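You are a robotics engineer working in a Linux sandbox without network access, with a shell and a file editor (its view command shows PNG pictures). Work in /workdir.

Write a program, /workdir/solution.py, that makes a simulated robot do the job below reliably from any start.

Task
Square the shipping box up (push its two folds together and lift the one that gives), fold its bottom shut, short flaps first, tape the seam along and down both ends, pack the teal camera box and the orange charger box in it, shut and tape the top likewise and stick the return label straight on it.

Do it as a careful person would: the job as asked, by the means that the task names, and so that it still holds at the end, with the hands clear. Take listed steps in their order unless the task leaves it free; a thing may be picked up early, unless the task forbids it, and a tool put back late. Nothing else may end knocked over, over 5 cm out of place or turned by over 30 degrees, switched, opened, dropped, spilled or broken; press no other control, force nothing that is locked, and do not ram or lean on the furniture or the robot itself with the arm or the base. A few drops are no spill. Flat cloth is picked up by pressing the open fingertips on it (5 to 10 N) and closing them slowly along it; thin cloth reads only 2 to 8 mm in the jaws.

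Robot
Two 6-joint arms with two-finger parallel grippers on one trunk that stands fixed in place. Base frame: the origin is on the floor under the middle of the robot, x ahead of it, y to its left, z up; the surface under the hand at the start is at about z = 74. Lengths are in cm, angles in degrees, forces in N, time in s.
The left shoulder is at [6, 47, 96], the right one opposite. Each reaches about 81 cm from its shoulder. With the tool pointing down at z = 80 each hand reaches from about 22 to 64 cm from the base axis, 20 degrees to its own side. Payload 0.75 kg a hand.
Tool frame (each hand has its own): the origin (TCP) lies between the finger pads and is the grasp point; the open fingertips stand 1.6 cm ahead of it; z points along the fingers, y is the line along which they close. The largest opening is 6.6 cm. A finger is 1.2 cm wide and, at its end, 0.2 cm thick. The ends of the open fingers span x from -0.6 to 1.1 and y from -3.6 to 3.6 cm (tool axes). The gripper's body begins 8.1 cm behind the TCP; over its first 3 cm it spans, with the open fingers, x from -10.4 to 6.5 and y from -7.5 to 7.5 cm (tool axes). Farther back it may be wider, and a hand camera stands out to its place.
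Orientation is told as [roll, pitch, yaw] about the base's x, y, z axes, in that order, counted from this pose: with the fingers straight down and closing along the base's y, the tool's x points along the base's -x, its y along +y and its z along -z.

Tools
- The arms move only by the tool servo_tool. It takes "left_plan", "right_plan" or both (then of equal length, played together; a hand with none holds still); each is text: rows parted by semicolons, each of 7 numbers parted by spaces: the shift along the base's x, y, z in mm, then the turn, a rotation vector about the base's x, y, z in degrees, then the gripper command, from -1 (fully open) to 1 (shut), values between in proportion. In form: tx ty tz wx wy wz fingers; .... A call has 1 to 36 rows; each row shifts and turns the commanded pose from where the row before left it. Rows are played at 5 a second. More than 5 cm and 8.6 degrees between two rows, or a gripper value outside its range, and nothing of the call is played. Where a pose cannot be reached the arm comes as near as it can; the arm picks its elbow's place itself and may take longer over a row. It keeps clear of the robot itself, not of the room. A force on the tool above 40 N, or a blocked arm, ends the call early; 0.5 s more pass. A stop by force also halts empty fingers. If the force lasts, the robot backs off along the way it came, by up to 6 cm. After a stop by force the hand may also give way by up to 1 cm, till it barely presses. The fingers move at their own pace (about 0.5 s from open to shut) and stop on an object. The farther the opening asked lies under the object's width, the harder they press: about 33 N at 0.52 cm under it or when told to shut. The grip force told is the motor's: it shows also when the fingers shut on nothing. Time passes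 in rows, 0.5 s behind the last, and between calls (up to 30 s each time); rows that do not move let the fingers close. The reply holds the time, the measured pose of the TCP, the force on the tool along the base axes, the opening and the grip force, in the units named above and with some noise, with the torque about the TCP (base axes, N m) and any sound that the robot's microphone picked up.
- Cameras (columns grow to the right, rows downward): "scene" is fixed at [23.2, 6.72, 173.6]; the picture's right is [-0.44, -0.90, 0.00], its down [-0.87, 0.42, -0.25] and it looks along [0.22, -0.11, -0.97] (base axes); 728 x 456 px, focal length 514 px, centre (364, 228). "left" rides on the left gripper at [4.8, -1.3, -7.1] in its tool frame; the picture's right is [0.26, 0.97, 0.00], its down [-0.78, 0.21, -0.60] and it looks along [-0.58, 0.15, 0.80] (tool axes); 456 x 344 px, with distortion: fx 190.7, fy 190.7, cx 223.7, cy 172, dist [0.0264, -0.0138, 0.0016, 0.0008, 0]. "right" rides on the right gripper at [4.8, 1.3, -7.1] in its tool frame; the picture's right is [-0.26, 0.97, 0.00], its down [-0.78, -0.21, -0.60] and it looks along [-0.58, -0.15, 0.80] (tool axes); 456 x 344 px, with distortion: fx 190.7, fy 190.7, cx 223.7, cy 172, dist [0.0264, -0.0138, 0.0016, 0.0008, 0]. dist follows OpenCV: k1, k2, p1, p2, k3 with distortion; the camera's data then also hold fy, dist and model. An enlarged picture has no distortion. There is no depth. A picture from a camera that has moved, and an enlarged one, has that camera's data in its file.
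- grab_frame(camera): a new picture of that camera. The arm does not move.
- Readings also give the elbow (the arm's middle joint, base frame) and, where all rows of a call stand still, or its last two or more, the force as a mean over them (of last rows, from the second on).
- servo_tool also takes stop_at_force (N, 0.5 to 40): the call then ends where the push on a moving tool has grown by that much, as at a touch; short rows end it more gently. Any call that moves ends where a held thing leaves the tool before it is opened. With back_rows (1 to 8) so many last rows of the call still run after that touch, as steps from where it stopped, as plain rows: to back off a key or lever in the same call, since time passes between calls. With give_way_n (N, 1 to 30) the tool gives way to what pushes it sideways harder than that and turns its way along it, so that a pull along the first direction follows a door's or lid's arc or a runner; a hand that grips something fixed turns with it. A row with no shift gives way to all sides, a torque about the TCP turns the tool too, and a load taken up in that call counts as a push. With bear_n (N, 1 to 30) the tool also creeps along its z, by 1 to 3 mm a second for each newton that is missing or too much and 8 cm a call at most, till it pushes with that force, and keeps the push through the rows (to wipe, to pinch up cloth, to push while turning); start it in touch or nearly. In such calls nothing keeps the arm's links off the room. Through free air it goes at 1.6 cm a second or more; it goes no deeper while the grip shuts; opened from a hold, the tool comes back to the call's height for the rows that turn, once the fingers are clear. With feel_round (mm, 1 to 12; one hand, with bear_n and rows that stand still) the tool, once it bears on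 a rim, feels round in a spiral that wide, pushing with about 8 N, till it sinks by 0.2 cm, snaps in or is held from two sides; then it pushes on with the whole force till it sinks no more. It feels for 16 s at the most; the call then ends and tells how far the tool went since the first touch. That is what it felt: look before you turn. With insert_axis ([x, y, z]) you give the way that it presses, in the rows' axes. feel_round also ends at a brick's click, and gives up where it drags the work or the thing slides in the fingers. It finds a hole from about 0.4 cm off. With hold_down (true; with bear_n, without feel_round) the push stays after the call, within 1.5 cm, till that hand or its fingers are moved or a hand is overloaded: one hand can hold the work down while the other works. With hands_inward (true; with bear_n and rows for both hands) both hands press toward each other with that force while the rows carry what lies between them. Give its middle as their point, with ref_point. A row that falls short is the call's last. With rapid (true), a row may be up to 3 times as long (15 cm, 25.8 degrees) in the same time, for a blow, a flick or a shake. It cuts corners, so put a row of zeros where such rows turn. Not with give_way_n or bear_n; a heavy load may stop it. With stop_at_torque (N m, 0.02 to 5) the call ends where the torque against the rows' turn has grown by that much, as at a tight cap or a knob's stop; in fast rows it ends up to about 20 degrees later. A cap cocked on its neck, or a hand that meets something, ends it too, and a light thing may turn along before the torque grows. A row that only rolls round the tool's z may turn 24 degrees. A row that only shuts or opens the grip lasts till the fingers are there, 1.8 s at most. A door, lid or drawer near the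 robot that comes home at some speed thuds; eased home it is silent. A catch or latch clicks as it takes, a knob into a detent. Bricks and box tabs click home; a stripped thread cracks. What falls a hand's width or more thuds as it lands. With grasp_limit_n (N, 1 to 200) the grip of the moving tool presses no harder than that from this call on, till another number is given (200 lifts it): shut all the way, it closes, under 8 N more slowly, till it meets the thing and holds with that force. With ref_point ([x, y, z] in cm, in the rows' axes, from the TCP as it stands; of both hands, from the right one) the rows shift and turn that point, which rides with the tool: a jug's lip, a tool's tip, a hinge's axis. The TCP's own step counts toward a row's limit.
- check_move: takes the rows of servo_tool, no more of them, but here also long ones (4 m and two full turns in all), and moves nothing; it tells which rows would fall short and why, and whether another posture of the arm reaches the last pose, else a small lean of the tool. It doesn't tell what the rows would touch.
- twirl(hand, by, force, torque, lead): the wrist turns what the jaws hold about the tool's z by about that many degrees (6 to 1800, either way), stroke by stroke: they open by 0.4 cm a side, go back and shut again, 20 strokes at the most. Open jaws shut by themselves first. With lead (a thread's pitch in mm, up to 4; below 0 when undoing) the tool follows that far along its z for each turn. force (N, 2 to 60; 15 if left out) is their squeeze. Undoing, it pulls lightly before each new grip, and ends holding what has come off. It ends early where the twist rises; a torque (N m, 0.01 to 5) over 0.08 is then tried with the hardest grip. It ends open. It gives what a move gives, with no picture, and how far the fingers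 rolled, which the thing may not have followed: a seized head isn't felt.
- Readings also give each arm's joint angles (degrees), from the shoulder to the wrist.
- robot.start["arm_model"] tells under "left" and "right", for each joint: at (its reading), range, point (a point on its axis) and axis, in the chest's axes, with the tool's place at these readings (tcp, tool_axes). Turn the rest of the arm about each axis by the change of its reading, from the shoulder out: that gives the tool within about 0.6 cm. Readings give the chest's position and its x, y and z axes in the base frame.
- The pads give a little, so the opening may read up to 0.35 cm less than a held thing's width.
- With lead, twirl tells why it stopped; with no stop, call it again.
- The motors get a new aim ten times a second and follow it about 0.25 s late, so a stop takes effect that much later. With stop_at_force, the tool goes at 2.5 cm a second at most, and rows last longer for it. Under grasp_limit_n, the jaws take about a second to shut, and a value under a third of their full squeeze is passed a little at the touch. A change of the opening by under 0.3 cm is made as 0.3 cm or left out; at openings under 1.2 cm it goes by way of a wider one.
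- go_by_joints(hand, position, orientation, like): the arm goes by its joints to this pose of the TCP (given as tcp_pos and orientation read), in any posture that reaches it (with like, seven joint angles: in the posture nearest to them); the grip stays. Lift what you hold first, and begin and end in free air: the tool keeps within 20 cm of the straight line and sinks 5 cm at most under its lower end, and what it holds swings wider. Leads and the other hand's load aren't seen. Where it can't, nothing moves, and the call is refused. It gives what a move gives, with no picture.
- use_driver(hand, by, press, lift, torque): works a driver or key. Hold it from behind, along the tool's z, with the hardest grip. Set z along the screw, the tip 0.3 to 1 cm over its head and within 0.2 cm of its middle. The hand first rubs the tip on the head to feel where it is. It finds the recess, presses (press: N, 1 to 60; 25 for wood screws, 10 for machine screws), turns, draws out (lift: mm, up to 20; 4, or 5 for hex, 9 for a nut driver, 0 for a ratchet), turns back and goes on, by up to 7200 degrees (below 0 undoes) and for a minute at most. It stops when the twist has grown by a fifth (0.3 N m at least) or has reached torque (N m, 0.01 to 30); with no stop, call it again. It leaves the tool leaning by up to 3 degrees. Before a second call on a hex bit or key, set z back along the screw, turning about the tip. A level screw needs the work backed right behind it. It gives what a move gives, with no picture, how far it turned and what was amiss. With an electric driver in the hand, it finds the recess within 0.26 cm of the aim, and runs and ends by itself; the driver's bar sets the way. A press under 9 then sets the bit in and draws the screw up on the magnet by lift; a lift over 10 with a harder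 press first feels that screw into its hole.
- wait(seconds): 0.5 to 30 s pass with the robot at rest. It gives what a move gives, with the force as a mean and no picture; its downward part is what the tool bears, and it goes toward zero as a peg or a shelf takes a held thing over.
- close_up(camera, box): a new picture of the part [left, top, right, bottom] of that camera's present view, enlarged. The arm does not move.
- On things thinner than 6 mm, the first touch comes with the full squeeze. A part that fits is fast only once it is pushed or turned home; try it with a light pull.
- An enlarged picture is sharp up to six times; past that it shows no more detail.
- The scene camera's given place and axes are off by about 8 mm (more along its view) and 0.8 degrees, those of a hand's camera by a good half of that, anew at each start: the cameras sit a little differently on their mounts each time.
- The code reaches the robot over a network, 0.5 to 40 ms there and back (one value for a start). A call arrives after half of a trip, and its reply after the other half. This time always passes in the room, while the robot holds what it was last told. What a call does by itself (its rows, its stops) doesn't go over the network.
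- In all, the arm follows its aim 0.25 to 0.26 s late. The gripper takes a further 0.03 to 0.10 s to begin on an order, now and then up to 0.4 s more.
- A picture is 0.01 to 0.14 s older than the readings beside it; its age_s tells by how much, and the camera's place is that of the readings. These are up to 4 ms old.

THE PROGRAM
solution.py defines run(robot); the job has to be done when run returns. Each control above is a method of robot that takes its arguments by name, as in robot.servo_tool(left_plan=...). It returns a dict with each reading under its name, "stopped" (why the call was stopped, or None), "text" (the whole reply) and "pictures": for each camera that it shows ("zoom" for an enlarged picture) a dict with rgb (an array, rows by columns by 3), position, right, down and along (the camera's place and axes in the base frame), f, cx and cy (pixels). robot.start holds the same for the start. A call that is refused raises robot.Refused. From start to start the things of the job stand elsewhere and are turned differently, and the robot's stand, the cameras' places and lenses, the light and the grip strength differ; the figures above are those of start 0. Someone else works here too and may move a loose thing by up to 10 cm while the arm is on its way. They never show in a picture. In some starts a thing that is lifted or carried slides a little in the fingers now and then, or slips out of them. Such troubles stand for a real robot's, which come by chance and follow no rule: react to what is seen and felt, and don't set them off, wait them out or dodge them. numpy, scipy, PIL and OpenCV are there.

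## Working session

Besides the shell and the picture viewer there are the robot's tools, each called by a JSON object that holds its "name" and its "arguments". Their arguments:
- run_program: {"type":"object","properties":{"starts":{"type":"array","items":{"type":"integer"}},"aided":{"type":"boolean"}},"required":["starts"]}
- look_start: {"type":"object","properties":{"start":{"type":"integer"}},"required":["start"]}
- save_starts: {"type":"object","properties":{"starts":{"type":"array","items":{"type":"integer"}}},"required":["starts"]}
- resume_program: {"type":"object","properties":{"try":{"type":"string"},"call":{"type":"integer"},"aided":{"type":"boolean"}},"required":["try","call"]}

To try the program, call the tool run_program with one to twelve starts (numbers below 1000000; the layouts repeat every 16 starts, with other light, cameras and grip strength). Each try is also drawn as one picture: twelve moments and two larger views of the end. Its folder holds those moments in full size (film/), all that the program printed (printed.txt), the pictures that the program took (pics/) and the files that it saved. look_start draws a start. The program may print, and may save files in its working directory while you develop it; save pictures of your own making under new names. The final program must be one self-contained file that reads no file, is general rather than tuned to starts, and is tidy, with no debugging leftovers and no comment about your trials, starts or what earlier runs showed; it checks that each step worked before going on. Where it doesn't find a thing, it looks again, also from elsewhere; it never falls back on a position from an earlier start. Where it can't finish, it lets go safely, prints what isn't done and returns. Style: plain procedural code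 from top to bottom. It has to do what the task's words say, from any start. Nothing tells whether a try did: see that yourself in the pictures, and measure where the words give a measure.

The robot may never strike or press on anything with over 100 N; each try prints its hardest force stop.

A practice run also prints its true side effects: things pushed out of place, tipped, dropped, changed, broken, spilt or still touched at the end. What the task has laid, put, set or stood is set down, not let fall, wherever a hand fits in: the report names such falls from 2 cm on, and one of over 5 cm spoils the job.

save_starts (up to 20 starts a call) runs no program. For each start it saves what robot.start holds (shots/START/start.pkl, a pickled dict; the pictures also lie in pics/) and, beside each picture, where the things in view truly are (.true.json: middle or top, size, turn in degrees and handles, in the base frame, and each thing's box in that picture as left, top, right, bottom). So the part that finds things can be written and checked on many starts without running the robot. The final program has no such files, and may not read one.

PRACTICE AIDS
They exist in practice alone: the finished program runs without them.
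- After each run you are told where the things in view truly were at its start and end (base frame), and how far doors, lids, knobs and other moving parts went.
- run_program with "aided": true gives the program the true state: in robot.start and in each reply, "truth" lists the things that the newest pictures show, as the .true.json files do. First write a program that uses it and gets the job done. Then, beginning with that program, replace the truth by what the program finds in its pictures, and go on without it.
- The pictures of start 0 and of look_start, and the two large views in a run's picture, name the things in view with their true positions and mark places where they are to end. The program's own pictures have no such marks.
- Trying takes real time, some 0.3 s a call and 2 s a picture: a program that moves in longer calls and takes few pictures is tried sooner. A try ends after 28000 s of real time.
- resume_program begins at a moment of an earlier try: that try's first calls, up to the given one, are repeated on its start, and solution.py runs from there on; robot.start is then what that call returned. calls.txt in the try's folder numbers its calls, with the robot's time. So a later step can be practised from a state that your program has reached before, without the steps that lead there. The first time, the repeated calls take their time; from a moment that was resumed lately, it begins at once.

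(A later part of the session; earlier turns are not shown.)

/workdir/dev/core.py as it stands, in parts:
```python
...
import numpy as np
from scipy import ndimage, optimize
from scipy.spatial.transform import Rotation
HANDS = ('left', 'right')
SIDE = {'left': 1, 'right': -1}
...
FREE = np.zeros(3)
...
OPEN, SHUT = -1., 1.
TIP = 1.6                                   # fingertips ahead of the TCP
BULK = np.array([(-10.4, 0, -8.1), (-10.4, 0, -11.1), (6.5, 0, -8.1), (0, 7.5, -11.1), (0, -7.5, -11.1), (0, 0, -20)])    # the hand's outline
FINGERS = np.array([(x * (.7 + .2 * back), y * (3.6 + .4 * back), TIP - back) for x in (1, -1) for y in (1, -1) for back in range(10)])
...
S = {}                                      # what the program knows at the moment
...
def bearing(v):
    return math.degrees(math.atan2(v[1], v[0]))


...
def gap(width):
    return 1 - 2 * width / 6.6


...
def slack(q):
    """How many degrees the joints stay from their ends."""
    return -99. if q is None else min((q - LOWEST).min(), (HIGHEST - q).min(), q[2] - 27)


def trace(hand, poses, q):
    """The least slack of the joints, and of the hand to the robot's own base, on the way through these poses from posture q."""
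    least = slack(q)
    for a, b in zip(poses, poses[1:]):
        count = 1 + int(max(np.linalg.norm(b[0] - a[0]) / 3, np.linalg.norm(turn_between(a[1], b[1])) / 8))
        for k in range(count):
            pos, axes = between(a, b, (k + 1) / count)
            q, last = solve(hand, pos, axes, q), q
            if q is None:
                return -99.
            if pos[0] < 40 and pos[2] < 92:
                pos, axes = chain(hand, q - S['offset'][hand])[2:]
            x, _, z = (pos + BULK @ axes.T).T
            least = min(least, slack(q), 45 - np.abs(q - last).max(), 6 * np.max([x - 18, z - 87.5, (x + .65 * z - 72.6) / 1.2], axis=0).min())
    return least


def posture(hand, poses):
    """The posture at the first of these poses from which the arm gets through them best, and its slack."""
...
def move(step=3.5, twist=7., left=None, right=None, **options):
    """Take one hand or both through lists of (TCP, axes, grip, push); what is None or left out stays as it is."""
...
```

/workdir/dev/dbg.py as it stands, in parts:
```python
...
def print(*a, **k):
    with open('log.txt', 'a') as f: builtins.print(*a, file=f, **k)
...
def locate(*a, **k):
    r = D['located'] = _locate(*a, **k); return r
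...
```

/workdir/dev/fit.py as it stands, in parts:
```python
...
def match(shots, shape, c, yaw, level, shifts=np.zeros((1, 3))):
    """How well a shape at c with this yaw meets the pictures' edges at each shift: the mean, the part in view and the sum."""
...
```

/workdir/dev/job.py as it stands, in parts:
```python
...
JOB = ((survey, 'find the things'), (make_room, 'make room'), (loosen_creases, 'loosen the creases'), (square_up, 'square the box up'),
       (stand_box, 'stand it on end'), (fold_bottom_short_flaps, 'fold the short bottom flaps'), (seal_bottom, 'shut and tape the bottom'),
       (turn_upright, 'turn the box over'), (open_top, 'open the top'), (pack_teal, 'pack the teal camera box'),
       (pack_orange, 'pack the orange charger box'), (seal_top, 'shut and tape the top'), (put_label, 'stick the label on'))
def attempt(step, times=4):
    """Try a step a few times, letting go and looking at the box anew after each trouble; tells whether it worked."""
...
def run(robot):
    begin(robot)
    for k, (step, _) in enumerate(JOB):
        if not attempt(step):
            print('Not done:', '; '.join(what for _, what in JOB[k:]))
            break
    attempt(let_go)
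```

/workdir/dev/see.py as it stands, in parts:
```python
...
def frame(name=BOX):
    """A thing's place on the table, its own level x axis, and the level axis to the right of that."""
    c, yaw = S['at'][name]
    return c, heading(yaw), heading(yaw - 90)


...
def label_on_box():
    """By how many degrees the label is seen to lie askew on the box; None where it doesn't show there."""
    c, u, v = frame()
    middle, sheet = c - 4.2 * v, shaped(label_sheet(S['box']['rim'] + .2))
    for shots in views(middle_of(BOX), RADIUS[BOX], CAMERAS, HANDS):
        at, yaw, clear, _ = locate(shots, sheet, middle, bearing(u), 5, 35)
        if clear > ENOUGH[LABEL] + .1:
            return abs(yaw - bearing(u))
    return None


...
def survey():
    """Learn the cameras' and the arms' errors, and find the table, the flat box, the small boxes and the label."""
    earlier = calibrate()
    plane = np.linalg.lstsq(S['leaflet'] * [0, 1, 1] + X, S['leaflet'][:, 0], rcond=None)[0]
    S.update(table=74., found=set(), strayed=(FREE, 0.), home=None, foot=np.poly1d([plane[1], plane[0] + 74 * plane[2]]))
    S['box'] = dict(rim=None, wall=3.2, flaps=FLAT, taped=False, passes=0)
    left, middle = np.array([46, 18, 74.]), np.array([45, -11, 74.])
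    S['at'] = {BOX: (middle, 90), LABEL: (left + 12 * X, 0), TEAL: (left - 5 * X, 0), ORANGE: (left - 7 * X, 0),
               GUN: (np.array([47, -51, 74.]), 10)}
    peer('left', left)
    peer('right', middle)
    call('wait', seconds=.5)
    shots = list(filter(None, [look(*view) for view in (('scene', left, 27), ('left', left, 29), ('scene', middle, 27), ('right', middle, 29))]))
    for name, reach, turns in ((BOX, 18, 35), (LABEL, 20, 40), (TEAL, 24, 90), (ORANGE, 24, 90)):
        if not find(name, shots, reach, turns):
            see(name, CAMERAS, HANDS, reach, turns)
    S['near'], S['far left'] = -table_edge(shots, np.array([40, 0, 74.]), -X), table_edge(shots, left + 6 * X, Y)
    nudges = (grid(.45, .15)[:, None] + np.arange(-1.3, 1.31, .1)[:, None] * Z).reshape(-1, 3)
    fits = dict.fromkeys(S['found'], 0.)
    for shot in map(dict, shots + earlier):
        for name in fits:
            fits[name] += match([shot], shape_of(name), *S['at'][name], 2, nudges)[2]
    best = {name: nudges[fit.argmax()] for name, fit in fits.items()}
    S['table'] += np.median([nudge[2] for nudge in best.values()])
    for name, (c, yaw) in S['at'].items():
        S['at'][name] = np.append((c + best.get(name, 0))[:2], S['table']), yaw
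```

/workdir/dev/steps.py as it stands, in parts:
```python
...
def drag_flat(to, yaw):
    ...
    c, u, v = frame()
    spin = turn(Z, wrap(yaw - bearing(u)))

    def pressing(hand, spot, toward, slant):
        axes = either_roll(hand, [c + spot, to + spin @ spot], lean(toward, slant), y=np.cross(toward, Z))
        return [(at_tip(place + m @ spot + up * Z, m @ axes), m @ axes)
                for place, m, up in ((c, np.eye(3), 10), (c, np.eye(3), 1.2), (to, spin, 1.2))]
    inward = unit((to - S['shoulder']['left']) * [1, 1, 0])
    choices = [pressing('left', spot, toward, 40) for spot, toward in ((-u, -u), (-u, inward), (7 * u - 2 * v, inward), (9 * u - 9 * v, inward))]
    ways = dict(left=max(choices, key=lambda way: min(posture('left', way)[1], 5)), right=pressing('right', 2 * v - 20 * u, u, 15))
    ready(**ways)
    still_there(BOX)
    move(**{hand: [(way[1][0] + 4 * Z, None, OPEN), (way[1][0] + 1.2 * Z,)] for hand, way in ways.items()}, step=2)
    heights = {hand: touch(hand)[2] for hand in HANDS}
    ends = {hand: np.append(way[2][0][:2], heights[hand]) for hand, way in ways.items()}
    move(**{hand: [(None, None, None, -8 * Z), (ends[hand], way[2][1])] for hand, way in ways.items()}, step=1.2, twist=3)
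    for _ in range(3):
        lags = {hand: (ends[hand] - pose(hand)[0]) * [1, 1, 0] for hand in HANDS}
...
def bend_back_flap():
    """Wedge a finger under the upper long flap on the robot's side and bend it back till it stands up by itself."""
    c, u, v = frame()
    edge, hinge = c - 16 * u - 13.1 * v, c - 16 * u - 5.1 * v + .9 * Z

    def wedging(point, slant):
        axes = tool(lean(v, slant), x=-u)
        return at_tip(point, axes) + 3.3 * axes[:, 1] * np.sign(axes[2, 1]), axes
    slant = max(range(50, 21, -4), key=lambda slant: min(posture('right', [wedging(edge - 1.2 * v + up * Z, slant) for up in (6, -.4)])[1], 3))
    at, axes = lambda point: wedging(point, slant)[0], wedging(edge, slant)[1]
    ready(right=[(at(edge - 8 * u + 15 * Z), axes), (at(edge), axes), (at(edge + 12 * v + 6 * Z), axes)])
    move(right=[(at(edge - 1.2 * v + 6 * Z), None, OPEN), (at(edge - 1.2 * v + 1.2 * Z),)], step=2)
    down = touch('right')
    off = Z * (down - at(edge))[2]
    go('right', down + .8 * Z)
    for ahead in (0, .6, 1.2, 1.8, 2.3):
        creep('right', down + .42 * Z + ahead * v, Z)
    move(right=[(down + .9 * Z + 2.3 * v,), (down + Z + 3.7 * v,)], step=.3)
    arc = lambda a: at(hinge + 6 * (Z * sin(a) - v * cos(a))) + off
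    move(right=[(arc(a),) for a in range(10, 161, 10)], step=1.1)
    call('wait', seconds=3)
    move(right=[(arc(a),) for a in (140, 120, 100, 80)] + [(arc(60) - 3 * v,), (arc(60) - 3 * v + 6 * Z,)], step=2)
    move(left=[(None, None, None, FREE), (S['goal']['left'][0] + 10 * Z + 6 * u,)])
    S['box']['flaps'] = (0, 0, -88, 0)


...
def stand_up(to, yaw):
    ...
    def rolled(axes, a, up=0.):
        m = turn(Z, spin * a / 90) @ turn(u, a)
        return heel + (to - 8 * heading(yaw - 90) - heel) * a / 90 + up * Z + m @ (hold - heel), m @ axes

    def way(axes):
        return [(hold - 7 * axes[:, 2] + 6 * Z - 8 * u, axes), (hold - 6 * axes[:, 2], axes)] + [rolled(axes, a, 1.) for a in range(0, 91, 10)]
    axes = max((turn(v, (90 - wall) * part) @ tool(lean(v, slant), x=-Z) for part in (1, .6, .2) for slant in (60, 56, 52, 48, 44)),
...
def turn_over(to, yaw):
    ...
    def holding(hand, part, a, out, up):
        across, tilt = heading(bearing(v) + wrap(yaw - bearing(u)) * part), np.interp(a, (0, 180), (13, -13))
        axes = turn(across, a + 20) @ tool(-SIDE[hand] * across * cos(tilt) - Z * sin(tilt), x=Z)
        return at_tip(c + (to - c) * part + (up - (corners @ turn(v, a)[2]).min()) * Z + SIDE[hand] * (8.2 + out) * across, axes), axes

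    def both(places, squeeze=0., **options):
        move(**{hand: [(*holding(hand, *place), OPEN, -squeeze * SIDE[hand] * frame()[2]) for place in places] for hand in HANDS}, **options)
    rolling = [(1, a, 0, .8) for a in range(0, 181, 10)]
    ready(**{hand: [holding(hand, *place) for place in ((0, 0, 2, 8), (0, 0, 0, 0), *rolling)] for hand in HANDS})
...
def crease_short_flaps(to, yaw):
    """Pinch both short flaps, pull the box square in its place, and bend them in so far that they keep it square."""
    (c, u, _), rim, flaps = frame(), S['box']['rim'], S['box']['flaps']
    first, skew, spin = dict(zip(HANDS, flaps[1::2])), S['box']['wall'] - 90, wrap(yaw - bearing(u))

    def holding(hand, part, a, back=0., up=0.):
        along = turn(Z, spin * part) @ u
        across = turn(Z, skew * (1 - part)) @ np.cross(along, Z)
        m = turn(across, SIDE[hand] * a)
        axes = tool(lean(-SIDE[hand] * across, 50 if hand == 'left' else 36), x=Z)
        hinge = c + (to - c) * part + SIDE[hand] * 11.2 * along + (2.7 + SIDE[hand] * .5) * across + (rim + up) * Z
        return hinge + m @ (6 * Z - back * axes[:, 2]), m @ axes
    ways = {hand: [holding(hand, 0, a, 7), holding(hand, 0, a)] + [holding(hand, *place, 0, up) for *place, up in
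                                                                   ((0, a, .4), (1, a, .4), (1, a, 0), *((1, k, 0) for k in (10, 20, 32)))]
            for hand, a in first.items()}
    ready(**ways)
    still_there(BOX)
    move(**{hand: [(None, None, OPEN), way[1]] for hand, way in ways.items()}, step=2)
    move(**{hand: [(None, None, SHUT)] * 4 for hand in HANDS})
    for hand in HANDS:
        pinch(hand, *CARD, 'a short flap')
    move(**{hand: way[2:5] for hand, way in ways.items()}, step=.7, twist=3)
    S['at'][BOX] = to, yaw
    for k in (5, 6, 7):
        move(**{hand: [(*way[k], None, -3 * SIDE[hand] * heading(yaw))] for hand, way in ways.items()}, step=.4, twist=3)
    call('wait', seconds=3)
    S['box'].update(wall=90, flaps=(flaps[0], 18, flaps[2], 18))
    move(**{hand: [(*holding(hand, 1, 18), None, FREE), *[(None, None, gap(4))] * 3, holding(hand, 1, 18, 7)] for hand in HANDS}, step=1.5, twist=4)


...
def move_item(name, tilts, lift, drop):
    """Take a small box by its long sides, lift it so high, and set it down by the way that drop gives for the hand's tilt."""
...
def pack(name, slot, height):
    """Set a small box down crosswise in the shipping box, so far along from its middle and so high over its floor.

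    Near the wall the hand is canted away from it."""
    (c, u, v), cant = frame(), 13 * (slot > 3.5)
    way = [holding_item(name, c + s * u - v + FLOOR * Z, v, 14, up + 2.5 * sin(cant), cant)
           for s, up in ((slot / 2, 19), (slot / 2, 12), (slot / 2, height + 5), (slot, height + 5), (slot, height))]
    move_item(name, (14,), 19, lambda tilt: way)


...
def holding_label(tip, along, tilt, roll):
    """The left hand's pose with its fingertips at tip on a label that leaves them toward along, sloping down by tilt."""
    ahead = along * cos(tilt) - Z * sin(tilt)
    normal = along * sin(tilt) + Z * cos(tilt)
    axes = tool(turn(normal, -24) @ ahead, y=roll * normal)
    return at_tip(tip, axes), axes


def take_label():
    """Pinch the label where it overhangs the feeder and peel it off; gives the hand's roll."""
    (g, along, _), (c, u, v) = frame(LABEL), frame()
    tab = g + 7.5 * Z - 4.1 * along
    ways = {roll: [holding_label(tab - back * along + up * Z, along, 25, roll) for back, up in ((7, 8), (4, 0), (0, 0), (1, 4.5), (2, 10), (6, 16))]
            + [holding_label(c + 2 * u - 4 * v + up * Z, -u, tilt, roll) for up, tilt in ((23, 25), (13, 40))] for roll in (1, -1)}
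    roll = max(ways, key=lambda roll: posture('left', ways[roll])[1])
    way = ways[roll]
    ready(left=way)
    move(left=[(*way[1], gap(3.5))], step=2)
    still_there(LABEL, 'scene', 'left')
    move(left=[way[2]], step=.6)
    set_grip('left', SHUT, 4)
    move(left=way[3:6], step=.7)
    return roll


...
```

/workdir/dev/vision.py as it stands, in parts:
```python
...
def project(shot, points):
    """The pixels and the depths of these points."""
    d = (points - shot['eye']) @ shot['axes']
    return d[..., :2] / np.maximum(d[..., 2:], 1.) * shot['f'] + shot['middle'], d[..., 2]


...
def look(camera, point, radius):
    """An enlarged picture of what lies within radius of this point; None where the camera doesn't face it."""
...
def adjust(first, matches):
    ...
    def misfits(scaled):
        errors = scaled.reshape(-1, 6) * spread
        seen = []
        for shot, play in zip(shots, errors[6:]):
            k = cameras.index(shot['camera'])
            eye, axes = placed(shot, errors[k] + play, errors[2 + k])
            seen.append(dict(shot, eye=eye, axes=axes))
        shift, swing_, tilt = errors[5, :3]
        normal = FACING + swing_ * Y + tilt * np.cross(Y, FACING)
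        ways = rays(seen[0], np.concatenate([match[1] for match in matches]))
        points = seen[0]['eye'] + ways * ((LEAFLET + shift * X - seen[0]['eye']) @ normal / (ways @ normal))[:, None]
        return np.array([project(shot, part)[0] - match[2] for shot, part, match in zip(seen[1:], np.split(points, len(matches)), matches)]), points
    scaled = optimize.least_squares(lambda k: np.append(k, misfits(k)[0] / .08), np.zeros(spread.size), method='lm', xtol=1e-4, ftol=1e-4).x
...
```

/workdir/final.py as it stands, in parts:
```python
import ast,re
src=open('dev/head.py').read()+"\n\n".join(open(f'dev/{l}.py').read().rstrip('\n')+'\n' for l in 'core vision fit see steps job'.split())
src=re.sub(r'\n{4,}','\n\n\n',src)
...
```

```bash
cd /workdir && python3 - <<'E'
import glob
def rep(old,new):
    n=0
    for f in ['dev/%s.py'%k for k in 'core vision fit see steps job'.split()]:
        s=open(f).read()
        if old in s:
            n+=s.count(old); open(f,'w').write(s.replace(old,new))
    assert n==1,(n,old)
rep("from scipy import ndimage, optimize","from scipy import optimize")
rep("BULK = np.array([(-10.4, 0, -8.1), (-10.4, 0, -11.1), (6.5, 0, -8.1), (0, 7.5, -11.1), (0, -7.5, -11.1), (0, 0, -20)])    # the hand's outline",
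    "BULK = np.array([(-10.4, 0, -8.1), (-10.4, 0, -11.1), (6.5, 0, -8.1), (0, 7.5, -11.1), (0, -7.5, -11.1), (0, 0, -20)])")
rep("            least = min(least, slack(q), 45 - np.abs(q - last).max(), 6 * np.max([x - 18, z - 87.5, (x + .65 * z - 72.6) / 1.2], axis=0).min())",
    "            off_base = np.max([x - 18, z - 87.5, (x + .65 * z - 72.6) / 1.2], axis=0).min()\n            least = min(least, slack(q), 45 - np.abs(q - last).max(), 6 * off_base)")
rep("        return np.array([project(shot, part)[0] - match[2] for shot, part, match in zip(seen[1:], np.split(points, len(matches)), matches)]), points",
    "        parts = np.split(points, len(matches))\n        return np.array([project(shot, part)[0] - match[2] for shot, part, match in zip(seen[1:], parts, matches)]), points")
rep("    shots = list(filter(None, [look(*view) for view in (('scene', left, 27), ('left', left, 29), ('scene', middle, 27), ('right', middle, 29))]))",
    "    shots = list(filter(None, [look('scene', left, 27), look('left', left, 29), look('scene', middle, 27), look('right', middle, 29)]))")
rep("    choices = [pressing('left', spot, toward, 40) for spot, toward in ((-u, -u), (-u, inward), (7 * u - 2 * v, inward), (9 * u - 9 * v, inward))]",
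    "    choices = [pressing('left', spot, toward, 40)\n               for spot, toward in ((-u, -u), (-u, inward), (7 * u - 2 * v, inward), (9 * u - 9 * v, inward))]")
rep("    slant = max(range(50, 21, -4), key=lambda slant: min(posture('right', [wedging(edge - 1.2 * v + up * Z, slant) for up in (6, -.4)])[1], 3))",
    "    slant = max(range(50, 21, -4),\n                key=lambda slant: min(posture('right', [wedging(edge - 1.2 * v + up * Z, slant) for up in (6, -.4)])[1], 3))")
rep("        return [(hold - 7 * axes[:, 2] + 6 * Z - 8 * u, axes), (hold - 6 * axes[:, 2], axes)] + [rolled(axes, a, 1.) for a in range(0, 91, 10)]",
    "        return [(hold - 7 * axes[:, 2] + 6 * Z - 8 * u, axes), (hold - 6 * axes[:, 2], axes),\n                *[rolled(axes, a, 1.) for a in range(0, 91, 10)]]")
rep("        move(**{hand: [(*holding(hand, *place), OPEN, -squeeze * SIDE[hand] * frame()[2]) for place in places] for hand in HANDS}, **options)",
    "        move(**{hand: [(*holding(hand, *place), OPEN, -squeeze * SIDE[hand] * frame()[2]) for place in places]\n                for hand in HANDS}, **options)")
rep("    move(**{hand: [(*holding(hand, 1, 18), None, FREE), *[(None, None, gap(4))] * 3, holding(hand, 1, 18, 7)] for hand in HANDS}, step=1.5, twist=4)",
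    "    move(**{hand: [(*holding(hand, 1, 18), None, FREE), *[(None, None, gap(4))] * 3, holding(hand, 1, 18, 7)] for hand in HANDS},\n         step=1.5, twist=4)")
rep("    ways = {roll: [holding_label(tab - back * along + up * Z, along, 25, roll) for back, up in ((7, 8), (4, 0), (0, 0), (1, 4.5), (2, 10), (6, 16))]",
    "    peel = ((7, 8), (4, 0), (0, 0), (1, 4.5), (2, 10), (6, 16))\n    ways = {roll: [holding_label(tab - back * along + up * Z, along, 25, roll) for back, up in peel]")
rep("        at, yaw, clear, _ = locate(shots, sheet, middle, bearing(u), 5, 35)","        _, yaw, clear, _ = locate(shots, sheet, middle, bearing(u), 5, 35)")
rep("move_item(name, (14,), 19, lambda tilt: way)","move_item(name, (14,), 19, lambda _: way)")
rep("""    for k, (step, _) in enumerate(JOB):
        if not attempt(step):
            print('Not done:', '; '.join(what for _, what in JOB[k:]))
            break
""","""    for k, (step, what) in enumerate(JOB):
        if not attempt(step):
            print('Not done:', '; '.join(left for _, left in JOB[k:]))
            break
        print('Done after %.0f s: %s' % (S['now']['clock'], what))
""")
E
grep -n "def take_label" -A22 dev/steps.py; grep -n "def adjust" -A40 dev/vision.py; grep -n "def bend_back_flap" -A14 dev/steps.py; grep -n "def trace" -A18 dev/core.py;  python3 final.py
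```

```text
675:def take_label():
676-    """Pinch the label where it overhangs the feeder and peel it off; gives the hand's roll."""
677-    (g, along, _), (c, u, v) = frame(LABEL), frame()
678-    tab = g + 7.5 * Z - 4.1 * along
679-    peel = ((7, 8), (4, 0), (0, 0), (1, 4.5), (2, 10), (6, 16))
680-    ways = {roll: [holding_label(tab - back * along + up * Z, along, 25, roll) for back, up in peel]
681-            + [holding_label(c + 2 * u - 4 * v + up * Z, -u, tilt, roll) for up, tilt in ((23, 25), (13, 40))] for roll in (1, -1)}
682-    roll = max(ways, key=lambda roll: posture('left', ways[roll])[1])
683-    way = ways[roll]
684-    ready(left=way)
685-    move(left=[(*way[1], gap(3.5))], step=2)
686-    still_there(LABEL, 'scene', 'left')
687-    move(left=[way[2]], step=.6)
688-    set_grip('left', SHUT, 4)
689-    move(left=way[3:6], step=.7)
690-    return roll
691-
692-
693-def stick_label(roll):
694-    """Lay the label on the right long flap, far end first, pin it there, let go of it and pat it down."""
695-    c, u, v = frame()
696-    middle, axes = c + (UPRIGHT + .2) * Z - 4.2 * v, tool(lean(unit(v + .3 * u), 35), x=-Z)
697-    held = lambda s, up, tilt=40: holding_label(middle + s * u + up * Z, -u, tilt, roll)
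136:def adjust(first, matches):
137-    """The errors of the joints' zero points and of the cameras' mounts that make the pictures agree.
138-
139-    Gives them, with the points seen on the leaflet and the misfit in pixels."""
140-    shots, cameras = [first] + [match[0] for match in matches], (*HANDS, 'scene')
141-    spread = np.array([[1.5, 1, 1, 4, 4, 4]] * 2 + [[.3, .3, .7, .4, .4, .4]] * 2 + [[.6, .6, 1.4, .6, .6, .6], [20, 1, 1, 1, 1, 1]]
142-                      + [[.08, .08, .08, .15, .15, .2]] * len(shots))
143-
144-    def misfits(scaled):
145-        errors = scaled.reshape(-1, 6) * spread
146-        seen = []
147-        for shot, play in zip(shots, errors[6:]):
148-            k = cameras.index(shot['camera'])
149-            eye, axes = placed(shot, errors[k] + play, errors[2 + k])
150-            seen.append(dict(shot, eye=eye, axes=axes))
151-        shift, swing_, tilt = errors[5, :3]
152-        normal = FACING + swing_ * Y + tilt * np.cross(Y, FACING)
153-        ways = rays(seen[0], np.concatenate([match[1] for match in matches]))
154-        points = seen[0]['eye'] + ways * ((LEAFLET + shift * X - seen[0]['eye']) @ normal / (ways @ normal))[:, None]
155-        parts = np.split(points, len(matches))
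156-        return np.array([project(shot, part)[0] - match[2] for shot, part, match in zip(seen[1:], parts, matches)]), points
157-    scaled = optimize.least_squares(lambda k: np.append(k, misfits(k)[0] / .08), np.zeros(spread.size), method='lm', xtol=1e-4, ftol=1e-4).x
158-    errors, (misfit, points) = scaled.reshape(-1, 6) * spread, misfits(scaled)
159-    return dict(zip(HANDS, errors[:2])), dict(zip(cameras, errors[2:5])), points, misfit.std()
160-
161-
162-def calibrate():
163-    """Look at the leaflet from many postures, and learn from that where the hands and the cameras truly are."""
164-    def facing(hand, x, y, z, roll):
165-        tip = np.array([x, SIDE[hand] * y, z])
166-        axes = aimed(LEAFLET - tip, SIDE[hand] * roll)
167-        return solve(hand, at_tip(tip, axes), axes)[0]
168-    park(*HANDS)
169-    shots = [look('scene', LEAFLET, 27)]
170-    for views in (VIEWS, VIEWS[::-1]):
171-        for k, (left, right) in enumerate(zip(views, views[::-1])):
172-            glide(left=facing('left', *left), right=facing('right', *right))
173-            call('wait', seconds=.5)
174-            shots += [look(camera, LEAFLET, 27) for camera in (*HANDS, 'scene')[:3 if views != VIEWS and k % 2 else 2]]
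175-        park(*HANDS)
176-        first, matches = match_leaflet([shot for shot in shots if shot])
86:def bend_back_flap():
87-    """Wedge a finger under the upper long flap on the robot's side and bend it back till it stands up by itself."""
88-    c, u, v = frame()
89-    edge, hinge = c - 16 * u - 13.1 * v, c - 16 * u - 5.1 * v + .9 * Z
90-
91-    def wedging(point, slant):
92-        axes = tool(lean(v, slant), x=-u)
93-        return at_tip(point, axes) + 3.3 * axes[:, 1] * np.sign(axes[2, 1]), axes
94-    slant = max(range(50, 21, -4),
95-                key=lambda slant: min(posture('right', [wedging(edge - 1.2 * v + up * Z, slant) for up in (6, -.4)])[1], 3))
96-    at, axes = lambda point: wedging(point, slant)[0], wedging(edge, slant)[1]
97-    ready(right=[(at(edge - 8 * u + 15 * Z), axes), (at(edge), axes), (at(edge + 12 * v + 6 * Z), axes)])
98-    move(right=[(at(edge - 1.2 * v + 6 * Z), None, OPEN), (at(edge - 1.2 * v + 1.2 * Z),)], step=2)
99-    down = touch('right')
100-    off = Z * (down - at(edge))[2]
141:def trace(hand, poses, q):
142-    """The least slack of the joints, and of the hand to the robot's own base, on the way through these poses from posture q."""
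143-    least = slack(q)
144-    for a, b in zip(poses, poses[1:]):
145-        count = 1 + int(max(np.linalg.norm(b[0] - a[0]) / 3, np.linalg.norm(turn_between(a[1], b[1])) / 8))
146-        for k in range(count):
147-            pos, axes = between(a, b, (k + 1) / count)
148-            q, last = solve(hand, pos, axes, q), q
149-            if q is None:
150-                return -99.
151-            if pos[0] < 40 and pos[2] < 92:
152-                pos, axes = chain(hand, q - S['offset'][hand])[2:]
153-            x, _, z = (pos + BULK @ axes.T).T
154-            off_base = np.max([x - 18, z - 87.5, (x + .65 * z - 72.6) / 1.2], axis=0).min()
155-            least = min(least, slack(q), 45 - np.abs(q - last).max(), 6 * off_base)
156-    return least
157-
158-
159-def posture(hand, poses):
lines 2060 unused [] twice set()
imports unused []
```

```bash
cd /workdir && grep -n "clock" dev/*.py | head; ./bk g; python3 -c "import ast;ast.parse(open('solution.py').read())"; grep -n "open(\|\.save\|imwrite\|pickle\|truth" solution.py; ls runs 2>/dev/null | tail -3; ls; df -h . | tail -1
```

```text
dev/dbg.py:26:            if l and not l.startswith(('left_', 'right_', 'left joints', 'right joints', 'chest', 'clock', 'stops so', 'heard: rip')): print(f"[{D['n']}] >>", l[:150], '@', where())
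dev/dbg.py:74:    if not quiet: print('MARK', tag, D['n'], 't=%.0f' % S['now']['clock'])
dev/job.py:235:        print('Done after %.0f s: %s' % (S['now']['clock'], what))
dev/lib0.py:40:        print(f"[{G['n']}] {tag} t={r['clock']} {h[0].upper()} p={p} e={p-c} rpy={np.array(r[h+'_orientation'])} eR={np.degrees(Rot.from_matrix(R@Rc.T).as_rotvec())} F={r[h+'_contact_force']} w={r[h+'_width']} g={r[h+'_grasp_force']}", r['stopped'] or '')
dev/lib0.py:43:        if not (k.startswith(('left', 'right', 'chest', 'clock'))): print('    >>', l)
dev/lib0.py:126:        if not (k.startswith(('left', 'right', 'chest', 'clock', 'stops so'))): print('    >>', l[:150])
124_start38
124_start42
124_start7
bak
bk
build.py
crop
d
dev
dry.py
e
final.py
gg
l
lat
lat2
m
mont.py
pics
runs
s
shots
solution.py
start0
t
tt
/dev/vda        252G  9.0G   73G  11% /
```

{"name": "run_program", "arguments": {"starts": [208,209,210,211,216,217], "aided": false}}

```text
start 208: the program ran to its end; ended at 1672 s after 826 calls; force stops 0; side effects: none; picture: runs/125_start208/film.png
truly, at the start (base frame, cm): shipping box middle [41.5, -11.5, 74.2], turned -90.0 degrees; teal camera box middle [43.1, 11.0, 76.1], turned -116.0 degrees; shipping box inside top [37.0, -11.5, 82.3], turned -90.0 degrees; orange charger box middle [31.7, 22.7, 75.7], turned 161.0 degrees; return label middle [53.9, 17.5, 81.5], turned -90.0 degrees; shipping box left bottom flap middle [32.8, -8.5, 74.8], turned to 0.0 degrees (shut 90.0, open 0.0); shipping box front bottom flap middle [32.4, -11.5, 74.2], turned to 0.0 degrees (shut 90.0, open 0.0); shipping box left wall middle [41.5, -8.5, 74.8], turned to 2.0 degrees (shut 90.0, open 0.0); shipping box back bottom flap middle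 [32.4, -27.5, 75.1], turned to 0.0 degrees (shut 90.0, open 0.0); shipping box left top flap middle [50.2, -8.5, 74.8], turned to 0.0 degrees (shut 90.0, open 0.0); shipping box back wall middle [41.5, -27.5, 75.1], turned to 178.0 degrees (shut 90.0, open 0.0); shipping box front top flap middle [50.6, -11.5, 74.2], turned to 0.0 degrees (shut 90.0, open 0.0); shipping box back top flap middle [50.6, -27.5, 75.1], turned to 0.0 degrees (shut 90.0, open 0.0); label feeder middle [56.5, 17.5, 77.7], turned -90.0 degrees; shipping box leaflet middle [73.5, -15.5, 87.3], turned -90.0 degrees
truly, at the end (base frame, cm): shipping box middle [41.6, -19.6, 79.2], turned 173.0 degrees; teal camera box middle [37.0, -11.9, 76.8], turned -96.0 degrees; shipping box inside top [42.6, -11.5, 74.8], turned 173.0 degrees; orange charger box middle [43.6, -12.3, 76.2], turned 83.0 degrees; return label middle [42.3, -15.5, 84.5], turned -98.0 degrees; shipping box front top flap middle [42.1, -15.6, 84.3], turned to 90.1 degrees (shut 90.0, open 0.0); shipping box right top flap middle [35.8, -10.8, 83.9], turned to 89.9 degrees (shut 90.0, open 0.0); shipping box left top flap middle [50.0, -12.3, 83.8], turned to 91.6 degrees (shut 90.0, open 0.0); shipping box back top flap middle [43.7, -7.5, 84.3], turned to 90.0 degrees (shut 90.0, open 0.0); shipping box right wall middle [31.8, -10.1, 79.2], turned to 91.8 degrees (shut 90.0, open 0.0); red tape gun middle [45.1, -50.1, 76.9], turned 12.0 degrees; shipping box front bottom flap middle [42.1, -15.6, 74.2], turned to 90.0 degrees (shut 90.0, open 0.0); shipping box left wall middle [54.0, -13.0, 79.2], turned to 91.8 degrees (shut 90.0, open 0.0); shipping box back wall middle [44.2, -3.5, 79.2], turned to 88.2 degrees (shut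 90.0, open 0.0)
truly, parts that move: shipping box left bottom flap turns from 90 (shut) to 0 (open) degrees: 0 at the start, -3.5 to 148 on the way, 89.7 at the end; shipping box front bottom flap turns from 90 (shut) to 0 (open) degrees: 0 at the start, -3 to 90.4 on the way, 90 at the end; shipping box left wall turns from 90 (shut) to 0 (open) degrees: 2 at the start, 2 to 131.9 on the way, 91.8 at the end; shipping box back bottom flap turns from 90 (shut) to 0 (open) degrees: 0 at the start, -150.5 to 90.4 on the way, 90 at the end; shipping box left top flap turns from 90 (shut) to 0 (open) degrees: 0 at the start, -0.3 to 150.9 on the way, 91.6 at the end; shipping box back wall turns from 90 (shut) to 0 (open) degrees: 178 at the start, 48.1 to 178 on the way, 88.2 at the end; shipping box front top flap turns from 90 (shut) to 0 (open) degrees: 0 at the start, -33.6 to 90.5 on the way, 90.1 at the end; shipping box back top flap turns from 90 (shut) to 0 (open) degrees: 0 at the start, -33.1 to 90.3 on the way, 90 at the end
Done after 72 s: find the things
Done after 172 s: make room
Done after 316 s: loosen the creases
Done after 527 s: square the box up
Done after 594 s: stand it on end
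Trouble: a short flap has sprung up
Done after 766 s: fold the short bottom flaps
Done after 1034 s: shut and tape the bottom
Done after 1096 s: turn the box over
Done after 1149 s: open the top
Done after 1201 s: pack the teal camera box
Done after 1252 s: pack the orange charger box
Done after 1553 s: shut and tape the top
Done after 1672 s: stick the label on

start 209: the program ran to its end; ended at 1558 s after 775 calls; force stops 0; side effects: none; picture: runs/125_start209/film.png
truly, at the start (base frame, cm): teal camera box middle [51.5, 8.2, 76.1], turned -76.0 degrees; shipping box inside top [49.1, -13.6, 82.3], turned -111.0 degrees; orange charger box middle [40.6, 10.9, 75.7], turned 138.0 degrees; return label middle [65.2, 12.0, 81.5], turned -85.0 degrees; shipping box back bottom flap middle [39.0, -26.8, 75.1], turned to 0.0 degrees (shut 90.0, open 0.0); shipping box front bottom flap middle [44.7, -11.9, 74.2], turned to 0.0 degrees (shut 90.0, open 0.0); shipping box left bottom flap middle [46.1, -9.2, 74.8], turned to 0.0 degrees (shut 90.0, open 0.0); shipping box back wall middle [47.5, -30.1, 75.1], turned to 178.0 degrees (shut 90.0, open 0.0); shipping box left wall middle [54.3, -12.3, 74.8], turned to 2.0 degrees (shut 90.0, open 0.0); label feeder middle [67.7, 12.3, 77.7], turned -85.0 degrees; shipping box back top flap middle [56.1, -33.3, 75.1], turned to 0.0 degrees (shut 90.0, open 0.0); shipping box left top flap middle [62.5, -15.4, 74.8], turned to 0.0 degrees (shut 90.0, open 0.0); shipping box front top flap middle [61.8, -18.4, 74.2], turned to 0.0 degrees (shut 90.0, open 0.0)
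truly, at the end (base frame, cm): shipping box middle [43.2, -19.1, 79.2], turned 173.0 degrees; teal camera box middle [38.1, -11.2, 76.8], turned -97.0 degrees; shipping box inside top [44.2, -11.0, 74.8], turned 173.0 degrees; orange charger box middle [44.9, -11.8, 76.2], turned 82.0 degrees; return label middle [43.5, -15.3, 84.5], turned -98.0 degrees; shipping box front top flap middle [43.7, -15.1, 84.3], turned to 90.2 degrees (shut 90.0, open 0.0); shipping box right top flap middle [37.3, -10.2, 83.9], turned to 89.9 degrees (shut 90.0, open 0.0); shipping box left top flap middle [51.4, -11.9, 83.9], turned to 90.7 degrees (shut 90.0, open 0.0); shipping box back top flap middle [45.0, -7.0, 84.3], turned to 90.0 degrees (shut 90.0, open 0.0); shipping box right wall middle [33.3, -9.6, 79.2], turned to 90.8 degrees (shut 90.0, open 0.0); shipping box front bottom flap middle [43.7, -15.1, 74.2], turned to 90.0 degrees (shut 90.0, open 0.0); shipping box left wall middle [55.5, -12.4, 79.2], turned to 90.8 degrees (shut 90.0, open 0.0)
truly, parts that move: shipping box back bottom flap turns from 90 (shut) to 0 (open) degrees: 0 at the start, -153 to 90.4 on the way, 90 at the end; shipping box front bottom flap turns from 90 (shut) to 0 (open) degrees: 0 at the start, -0.6 to 90.5 on the way, 90 at the end; shipping box left bottom flap turns from 90 (shut) to 0 (open) degrees: 0 at the start, -1.1 to 143.4 on the way, 89.7 at the end; shipping box back wall turns from 90 (shut) to 0 (open) degrees: 178 at the start, 45 to 178 on the way, 89.2 at the end; shipping box left wall turns from 90 (shut) to 0 (open) degrees: 2 at the start, 2 to 135 on the way, 90.8 at the end; shipping box back top flap turns from 90 (shut) to 0 (open) degrees: 0 at the start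, -33.5 to 90.3 on the way, 90 at the end; shipping box left top flap turns from 90 (shut) to 0 (open) degrees: 0 at the start, -0.3 to 149.5 on the way, 90.7 at the end; shipping box front top flap turns from 90 (shut) to 0 (open) degrees: 0 at the start, -34 to 90.4 on the way, 90.2 at the end
Done after 70 s: find the things
Done after 171 s: make room
Done after 316 s: loosen the creases
Done after 505 s: square the box up
Done after 572 s: stand it on end
Done after 681 s: fold the short bottom flaps
Done after 935 s: shut and tape the bottom
Done after 996 s: turn the box over
Done after 1048 s: open the top
Done after 1095 s: pack the teal camera box
Done after 1147 s: pack the orange charger box
Done after 1442 s: shut and tape the top
Done after 1557 s: stick the label on

start 210: the program ran to its end; ended at 709 s after 447 calls; force stops 4, the hardest at 40 N; side effects: none; picture: runs/125_start210/film.png
truly, at the start (base frame, cm): shipping box middle [46.9, -13.5, 74.2], turned -74.0 degrees; teal camera box middle [41.2, 13.5, 76.1], turned 98.0 degrees; shipping box inside top [42.6, -14.8, 82.3], turned -74.0 degrees; orange charger box middle [32.4, 10.2, 75.7], turned 99.0 degrees; return label middle [51.9, 14.9, 81.5], turned -114.0 degrees; shipping box left bottom flap middle [37.7, -13.1, 74.8], turned to 0.0 degrees (shut 90.0, open 0.0); shipping box front bottom flap middle [38.1, -16.1, 74.2], turned to 0.0 degrees (shut 90.0, open 0.0); shipping box back bottom flap middle [42.6, -31.4, 75.1], turned to 0.0 degrees (shut 90.0, open 0.0); shipping box left wall middle [46.1, -10.6, 74.8], turned to 2.0 degrees (shut 90.0, open 0.0); shipping box back wall middle [51.3, -28.9, 75.1], turned to 178.0 degrees (shut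 90.0, open 0.0); label feeder middle [54.2, 13.9, 77.7], turned -114.0 degrees; shipping box left top flap middle [54.5, -8.2, 74.8], turned to 0.0 degrees (shut 90.0, open 0.0); shipping box front top flap middle [55.7, -11.0, 74.2], turned to 0.0 degrees (shut 90.0, open 0.0); shipping box back top flap middle [60.1, -26.4, 75.1], turned to 0.0 degrees (shut 90.0, open 0.0)
truly, at the end (base frame, cm): shipping box middle [37.7, -9.6, 74.2], turned -76.0 degrees; teal camera box middle [36.0, 28.5, 76.1], turned 90.0 degrees; shipping box inside top [33.4, -10.7, 82.4], turned -76.0 degrees; orange charger box middle [44.6, 30.3, 75.7], turned 91.0 degrees; return label middle [51.9, 14.9, 81.5], turned -114.0 degrees
truly, parts that move: shipping box left bottom flap turns from 90 (shut) to 0 (open) degrees: 0 at the start, 0 to 0.3 on the way, 0.1 at the end; shipping box front bottom flap turns from 90 (shut) to 0 (open) degrees: 0 at the start, -4.2 to 0.1 on the way, -0.5 at the end; shipping box back bottom flap turns from 90 (shut) to 0 (open) degrees: 0 at the start, -154.5 to 0.2 on the way, -87.8 at the end; shipping box left wall turns from 90 (shut) to 0 (open) degrees: 2 at the start, 2 to 34.2 on the way, 3.3 at the end; shipping box back wall turns from 90 (shut) to 0 (open) degrees: 178 at the start, 145.8 to 178 on the way, 176.7 at the end; shipping box left top flap turns from 90 (shut) to 0 (open) degrees: 0 at the start, 0 to 0 on the way, -0 at the end; shipping box front top flap turns from 90 (shut) to 0 (open) degrees: 0 at the start, 0 to 0.4 on the way, 0.4 at the end; shipping box back top flap turns from 90 (shut) to 0 (open) degrees: 0 at the start, 0 to 0 on the way, 0 at the end
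Done after 70 s: find the things
Done after 176 s: make room
Done after 315 s: loosen the creases
Trouble: stopped in row 15 (left hand): the force on the tool passed its limit at 40 N (the readings are from after the stop); the commanded pose is now the measured one
Trouble: stopped in row 15 (left hand): the force on the tool passed its limit at 40 N (the readings are from after the stop); the commanded pose is now the measured one
Trouble: stopped in row 15 (left hand): the force on the tool passed its limit at 40 N (the readings are from after the stop); the commanded pose is now the measured one
Trouble: stopped in row 15 (left hand): the force on the tool passed its limit at 40 N (the readings are from after the stop); the commanded pose is now the measured one
Not done: square the box up; stand it on end; fold the short bottom flaps; shut and tape the bottom; turn the box over; open the top; pack the teal camera box; pack the orange charger box; shut and tape the top; stick the label on

start 211: the program ran to its end; ended at 1523 s after 778 calls; force stops 0; side effects: none; picture: runs/125_start211/film.png
truly, at the start (base frame, cm): shipping box middle [41.5, 0.0, 74.2], turned -70.0 degrees; teal camera box middle [47.1, 26.9, 76.1], turned -158.0 degrees; shipping box inside top [37.3, -1.5, 82.3], turned -70.0 degrees; orange charger box middle [33.0, 24.6, 75.7], turned 14.0 degrees; return label middle [61.3, 30.5, 81.5], turned -112.0 degrees; shipping box front bottom flap middle [32.9, -3.1, 74.2], turned to 0.0 degrees (shut 90.0, open 0.0); shipping box left bottom flap middle [32.3, -0.1, 74.8], turned to 0.0 degrees (shut 90.0, open 0.0); shipping box back bottom flap middle [38.3, -18.1, 75.1], turned to 0.0 degrees (shut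 90.0, open 0.0); shipping box left wall middle [40.5, 2.8, 74.8], turned to 2.0 degrees (shut 90.0, open 0.0); shipping box back wall middle [46.9, -15.1, 75.1], turned to 178.0 degrees (shut 90.0, open 0.0); shipping box left top flap middle [48.7, 5.8, 74.8], turned to 0.0 degrees (shut 90.0, open 0.0); shipping box front top flap middle [50.1, 3.1, 74.2], turned to 0.0 degrees (shut 90.0, open 0.0); shipping box back top flap middle [55.5, -12.0, 75.1], turned to 0.0 degrees (shut 90.0, open 0.0); label feeder middle [63.8, 29.5, 77.7], turned -112.0 degrees; shipping box leaflet middle [77.7, -13.2, 87.3], turned -90.0 degrees
truly, at the end (base frame, cm): shipping box middle [39.7, -11.6, 79.2], turned 161.0 degrees; teal camera box middle [37.2, -3.1, 76.8], turned -110.0 degrees; orange charger box middle [43.4, -5.2, 76.3], turned 71.0 degrees; return label middle [61.3, 30.5, 81.5], turned -112.0 degrees; shipping box back top flap middle [44.5, 0.6, 86.8], turned to 52.4 degrees (shut 90.0, open 0.0); red tape gun middle [54.2, -37.6, 76.7], turned 141.0 degrees
truly, parts that move: shipping box front bottom flap turns from 90 (shut) to 0 (open) degrees: 0 at the start, -1.3 to 90.3 on the way, 90 at the end; shipping box left bottom flap turns from 90 (shut) to 0 (open) degrees: 0 at the start, -0.5 to 139.5 on the way, 89.7 at the end; shipping box back bottom flap turns from 90 (shut) to 0 (open) degrees: 0 at the start, -157.7 to 90.3 on the way, 90 at the end; shipping box left wall turns from 90 (shut) to 0 (open) degrees: 2 at the start, 2 to 134.7 on the way, 91.8 at the end; shipping box back wall turns from 90 (shut) to 0 (open) degrees: 178 at the start, 45.3 to 178 on the way, 88.2 at the end; shipping box left top flap turns from 90 (shut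) to 0 (open) degrees: 0 at the start, -0.4 to 146.6 on the way, 89.1 at the end; shipping box front top flap turns from 90 (shut) to 0 (open) degrees: 0 at the start, -33.2 to 90.3 on the way, 53.1 at the end; shipping box back top flap turns from 90 (shut) to 0 (open) degrees: 0 at the start, -33.4 to 90.3 on the way, 52.4 at the end
Done after 70 s: find the things
Done after 143 s: make room
Done after 242 s: loosen the creases
Done after 434 s: square the box up
Done after 500 s: stand it on end
Done after 609 s: fold the short bottom flaps
Done after 876 s: shut and tape the bottom
Done after 938 s: turn the box over
Done after 990 s: open the top
Done after 1041 s: pack the teal camera box
Done after 1092 s: pack the orange charger box
Trouble: stopped in row 9 (right hand): the held thing left the tool; the commanded pose is now the measured one
Trouble: the tape gun is not to be seen
Trouble: the tape gun is not to be seen
Trouble: the tape gun is not to be seen
Trouble: the tape gun is not to be seen
Not done: shut and tape the top; stick the label on

start 216: the program ran to its end; ended at 1677 s after 836 calls; force stops 2, the hardest at 40 N; side effects: none; picture: runs/125_start216/film.png
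truly, at the start (base frame, cm): shipping box middle [41.5, -21.5, 74.2], turned -90.0 degrees; teal camera box middle [39.5, 7.5, 76.1], turned -90.0 degrees; shipping box inside top [37.0, -21.5, 82.3], turned -90.0 degrees; orange charger box middle [31.6, 2.5, 75.7], turned -109.0 degrees; return label middle [53.9, 7.5, 81.5], turned -90.0 degrees; shipping box left bottom flap middle [32.8, -18.5, 74.8], turned to 0.0 degrees (shut 90.0, open 0.0); shipping box front bottom flap middle [32.4, -21.5, 74.2], turned to 0.0 degrees (shut 90.0, open 0.0); shipping box left wall middle [41.5, -18.5, 74.8], turned to 2.0 degrees (shut 90.0, open 0.0); shipping box back bottom flap middle [32.4, -37.5, 75.1], turned to 0.0 degrees (shut 90.0, open 0.0); shipping box back wall middle [41.5, -37.5, 75.1], turned to 178.0 degrees (shut 90.0, open 0.0); shipping box left top flap middle [50.3, -18.5, 74.8], turned to 0.0 degrees (shut 90.0, open 0.0); shipping box front top flap middle [50.6, -21.5, 74.2], turned to 0.0 degrees (shut 90.0, open 0.0); shipping box right bottom flap middle [32.8, -40.5, 74.5], turned to -0.0 degrees (shut 90.0, open 0.0); shipping box back top flap middle [50.6, -37.5, 75.1], turned to 0.0 degrees (shut 90.0, open 0.0); label feeder middle [56.5, 7.5, 77.7], turned -90.0 degrees; shipping box leaflet middle [73.5, -25.5, 87.3], turned -90.0 degrees
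truly, at the end (base frame, cm): shipping box middle [43.9, -18.9, 79.2], turned 174.0 degrees; teal camera box middle [38.8, -11.3, 76.8], turned -97.0 degrees; orange charger box middle [45.7, -11.5, 76.2], turned 84.0 degrees; return label middle [44.5, -15.1, 84.5], turned -96.0 degrees; shipping box front top flap middle [44.4, -14.9, 84.3], turned to 90.2 degrees (shut 90.0, open 0.0); shipping box right top flap middle [37.8, -10.1, 83.9], turned to 89.9 degrees (shut 90.0, open 0.0); shipping box left top flap middle [52.0, -11.6, 83.9], turned to 90.8 degrees (shut 90.0, open 0.0); shipping box back top flap middle [45.4, -6.7, 84.3], turned to 90.0 degrees (shut 90.0, open 0.0); shipping box right wall middle [33.8, -9.6, 79.2], turned to 90.4 degrees (shut 90.0, open 0.0); shipping box front bottom flap middle [44.4, -14.9, 74.2], turned to 90.0 degrees (shut 90.0, open 0.0); shipping box left wall middle [56.0, -12.0, 79.2], turned to 90.4 degrees (shut 90.0, open 0.0)
truly, parts that move: shipping box left bottom flap turns from 90 (shut) to 0 (open) degrees: 0 at the start, -0.9 to 143.8 on the way, 89.7 at the end; shipping box front bottom flap turns from 90 (shut) to 0 (open) degrees: 0 at the start, -2.3 to 90.4 on the way, 90 at the end; shipping box left wall turns from 90 (shut) to 0 (open) degrees: 2 at the start, 2 to 135 on the way, 90.4 at the end; shipping box back bottom flap turns from 90 (shut) to 0 (open) degrees: 0 at the start, -141.7 to 90.4 on the way, 90 at the end; shipping box back wall turns from 90 (shut) to 0 (open) degrees: 178 at the start, 45 to 178 on the way, 89.6 at the end; shipping box left top flap turns from 90 (shut) to 0 (open) degrees: 0 at the start, -0.1 to 149.6 on the way, 90.8 at the end; shipping box front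 top flap turns from 90 (shut) to 0 (open) degrees: 0 at the start, -34.1 to 90.4 on the way, 90.2 at the end; shipping box right bottom flap turns from 90 (shut) to 0 (open) degrees: -0 at the start, -5.2 to 151 on the way, 89.7 at the end
Done after 70 s: find the things
Done after 181 s: make room
Done after 320 s: loosen the creases
Trouble: stopped in row 13 (left hand): the force on the tool passed its limit at 40 N (the readings are from after the stop); the commanded pose is now the measured one
Trouble: stopped in row 14 (left hand): the force on the tool passed its limit at 40 N (the readings are from after the stop); the commanded pose is now the measured one
Done after 609 s: square the box up
Done after 671 s: stand it on end
Done after 779 s: fold the short bottom flaps
Done after 1040 s: shut and tape the bottom
Done after 1101 s: turn the box over
Done after 1154 s: open the top
Done after 1203 s: pack the teal camera box
Done after 1254 s: pack the orange charger box
Done after 1561 s: shut and tape the top
Done after 1677 s: stick the label on

start 217: the program ran to its end; ended at 1641 s after 850 calls; force stops 0; side effects: none; picture: runs/125_start217/film.png
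truly, at the start (base frame, cm): shipping box middle [36.7, -11.5, 74.2], turned -85.0 degrees; teal camera box middle [40.5, 18.5, 76.1], turned -85.0 degrees; shipping box inside top [32.2, -11.9, 82.3], turned -85.0 degrees; orange charger box middle [29.1, 12.0, 75.7], turned 62.0 degrees; return label middle [50.8, 15.1, 81.5], turned -116.0 degrees; shipping box left bottom flap middle [27.7, -9.3, 74.8], turned to 0.0 degrees (shut 90.0, open 0.0); shipping box front bottom flap middle [27.6, -12.3, 74.2], turned to 0.0 degrees (shut 90.0, open 0.0); shipping box left wall middle [36.4, -8.5, 74.8], turned to 2.0 degrees (shut 90.0, open 0.0); shipping box back bottom flap middle [29.0, -28.2, 75.1], turned to 0.0 degrees (shut 90.0, open 0.0); shipping box back wall middle [38.1, -27.4, 75.1], turned to 178.0 degrees (shut 90.0, open 0.0); label feeder middle [53.1, 14.0, 77.7], turned -116.0 degrees; shipping box left top flap middle [45.1, -7.8, 74.8], turned to 0.0 degrees (shut 90.0, open 0.0); shipping box front top flap middle [45.8, -10.7, 74.2], turned to 0.0 degrees (shut 90.0, open 0.0); shipping box back top flap middle [47.2, -26.6, 75.1], turned to 0.0 degrees (shut 90.0, open 0.0); shipping box leaflet middle [65.9, -16.7, 87.3], turned -90.0 degrees; red tape gun middle [44.9, -47.2, 76.9], turned 1.0 degrees
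truly, at the end (base frame, cm): shipping box middle [41.9, -19.6, 79.2], turned 176.0 degrees; teal camera box middle [36.5, -12.0, 76.8], turned -94.0 degrees; shipping box inside top [42.4, -11.5, 74.8], turned 176.0 degrees; orange charger box middle [43.3, -12.2, 76.2], turned -94.0 degrees; return label middle [50.8, 15.1, 81.5], turned -116.0 degrees; shipping box front top flap middle [42.2, -15.6, 84.3], turned to 90.3 degrees (shut 90.0, open 0.0); shipping box right top flap middle [35.4, -11.1, 83.9], turned to 90.0 degrees (shut 90.0, open 0.0); shipping box left top flap middle [49.6, -11.9, 83.8], turned to 91.6 degrees (shut 90.0, open 0.0); shipping box back top flap middle [42.9, -7.4, 84.3], turned to 89.7 degrees (shut 90.0, open 0.0); shipping box right wall middle [31.4, -10.7, 79.2], turned to 90.7 degrees (shut 90.0, open 0.0); red tape gun middle [47.9, -48.2, 76.9], turned -1.0 degrees; shipping box front bottom flap middle [42.2, -15.6, 74.2], turned to 90.0 degrees (shut 90.0, open 0.0); shipping box left wall middle [53.7, -12.2, 79.2], turned to 90.7 degrees (shut 90.0, open 0.0); shipping box back wall middle [43.2, -3.3, 79.2], turned to 89.3 degrees (shut 90.0, open 0.0)
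truly, parts that move: shipping box left bottom flap turns from 90 (shut) to 0 (open) degrees: 0 at the start, -0.8 to 142.7 on the way, 89.7 at the end; shipping box front bottom flap turns from 90 (shut) to 0 (open) degrees: 0 at the start, -2.7 to 90.5 on the way, 90 at the end; shipping box left wall turns from 90 (shut) to 0 (open) degrees: 2 at the start, 2 to 131.3 on the way, 90.7 at the end; shipping box back bottom flap turns from 90 (shut) to 0 (open) degrees: 0 at the start, -144.2 to 90.4 on the way, 90 at the end; shipping box back wall turns from 90 (shut) to 0 (open) degrees: 178 at the start, 48.7 to 178 on the way, 89.3 at the end; shipping box left top flap turns from 90 (shut) to 0 (open) degrees: 0 at the start, -0.2 to 151 on the way, 91.6 at the end; shipping box front top flap turns from 90 (shut) to 0 (open) degrees: 0 at the start, -34.8 to 90.4 on the way, 90.3 at the end; shipping box back top flap turns from 90 (shut) to 0 (open) degrees: 0 at the start, -34.2 to 90.3 on the way, 89.7 at the end
Done after 70 s: find the things
Done after 178 s: make room
Done after 266 s: loosen the creases
Done after 510 s: square the box up
Done after 572 s: stand it on end
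Done after 681 s: fold the short bottom flaps
Done after 943 s: shut and tape the bottom
Done after 1005 s: turn the box over
Done after 1058 s: open the top
Done after 1107 s: pack the teal camera box
Done after 1159 s: pack the orange charger box
Trouble: the tape gun has been moved
Trouble: the tape gun has been moved
Trouble: the tape has not run all the way
Trouble: the long flaps are not shut
Trouble: the long flaps are not shut
Trouble: the long flaps are not shut
Not done: shut and tape the top; stick the label on
```

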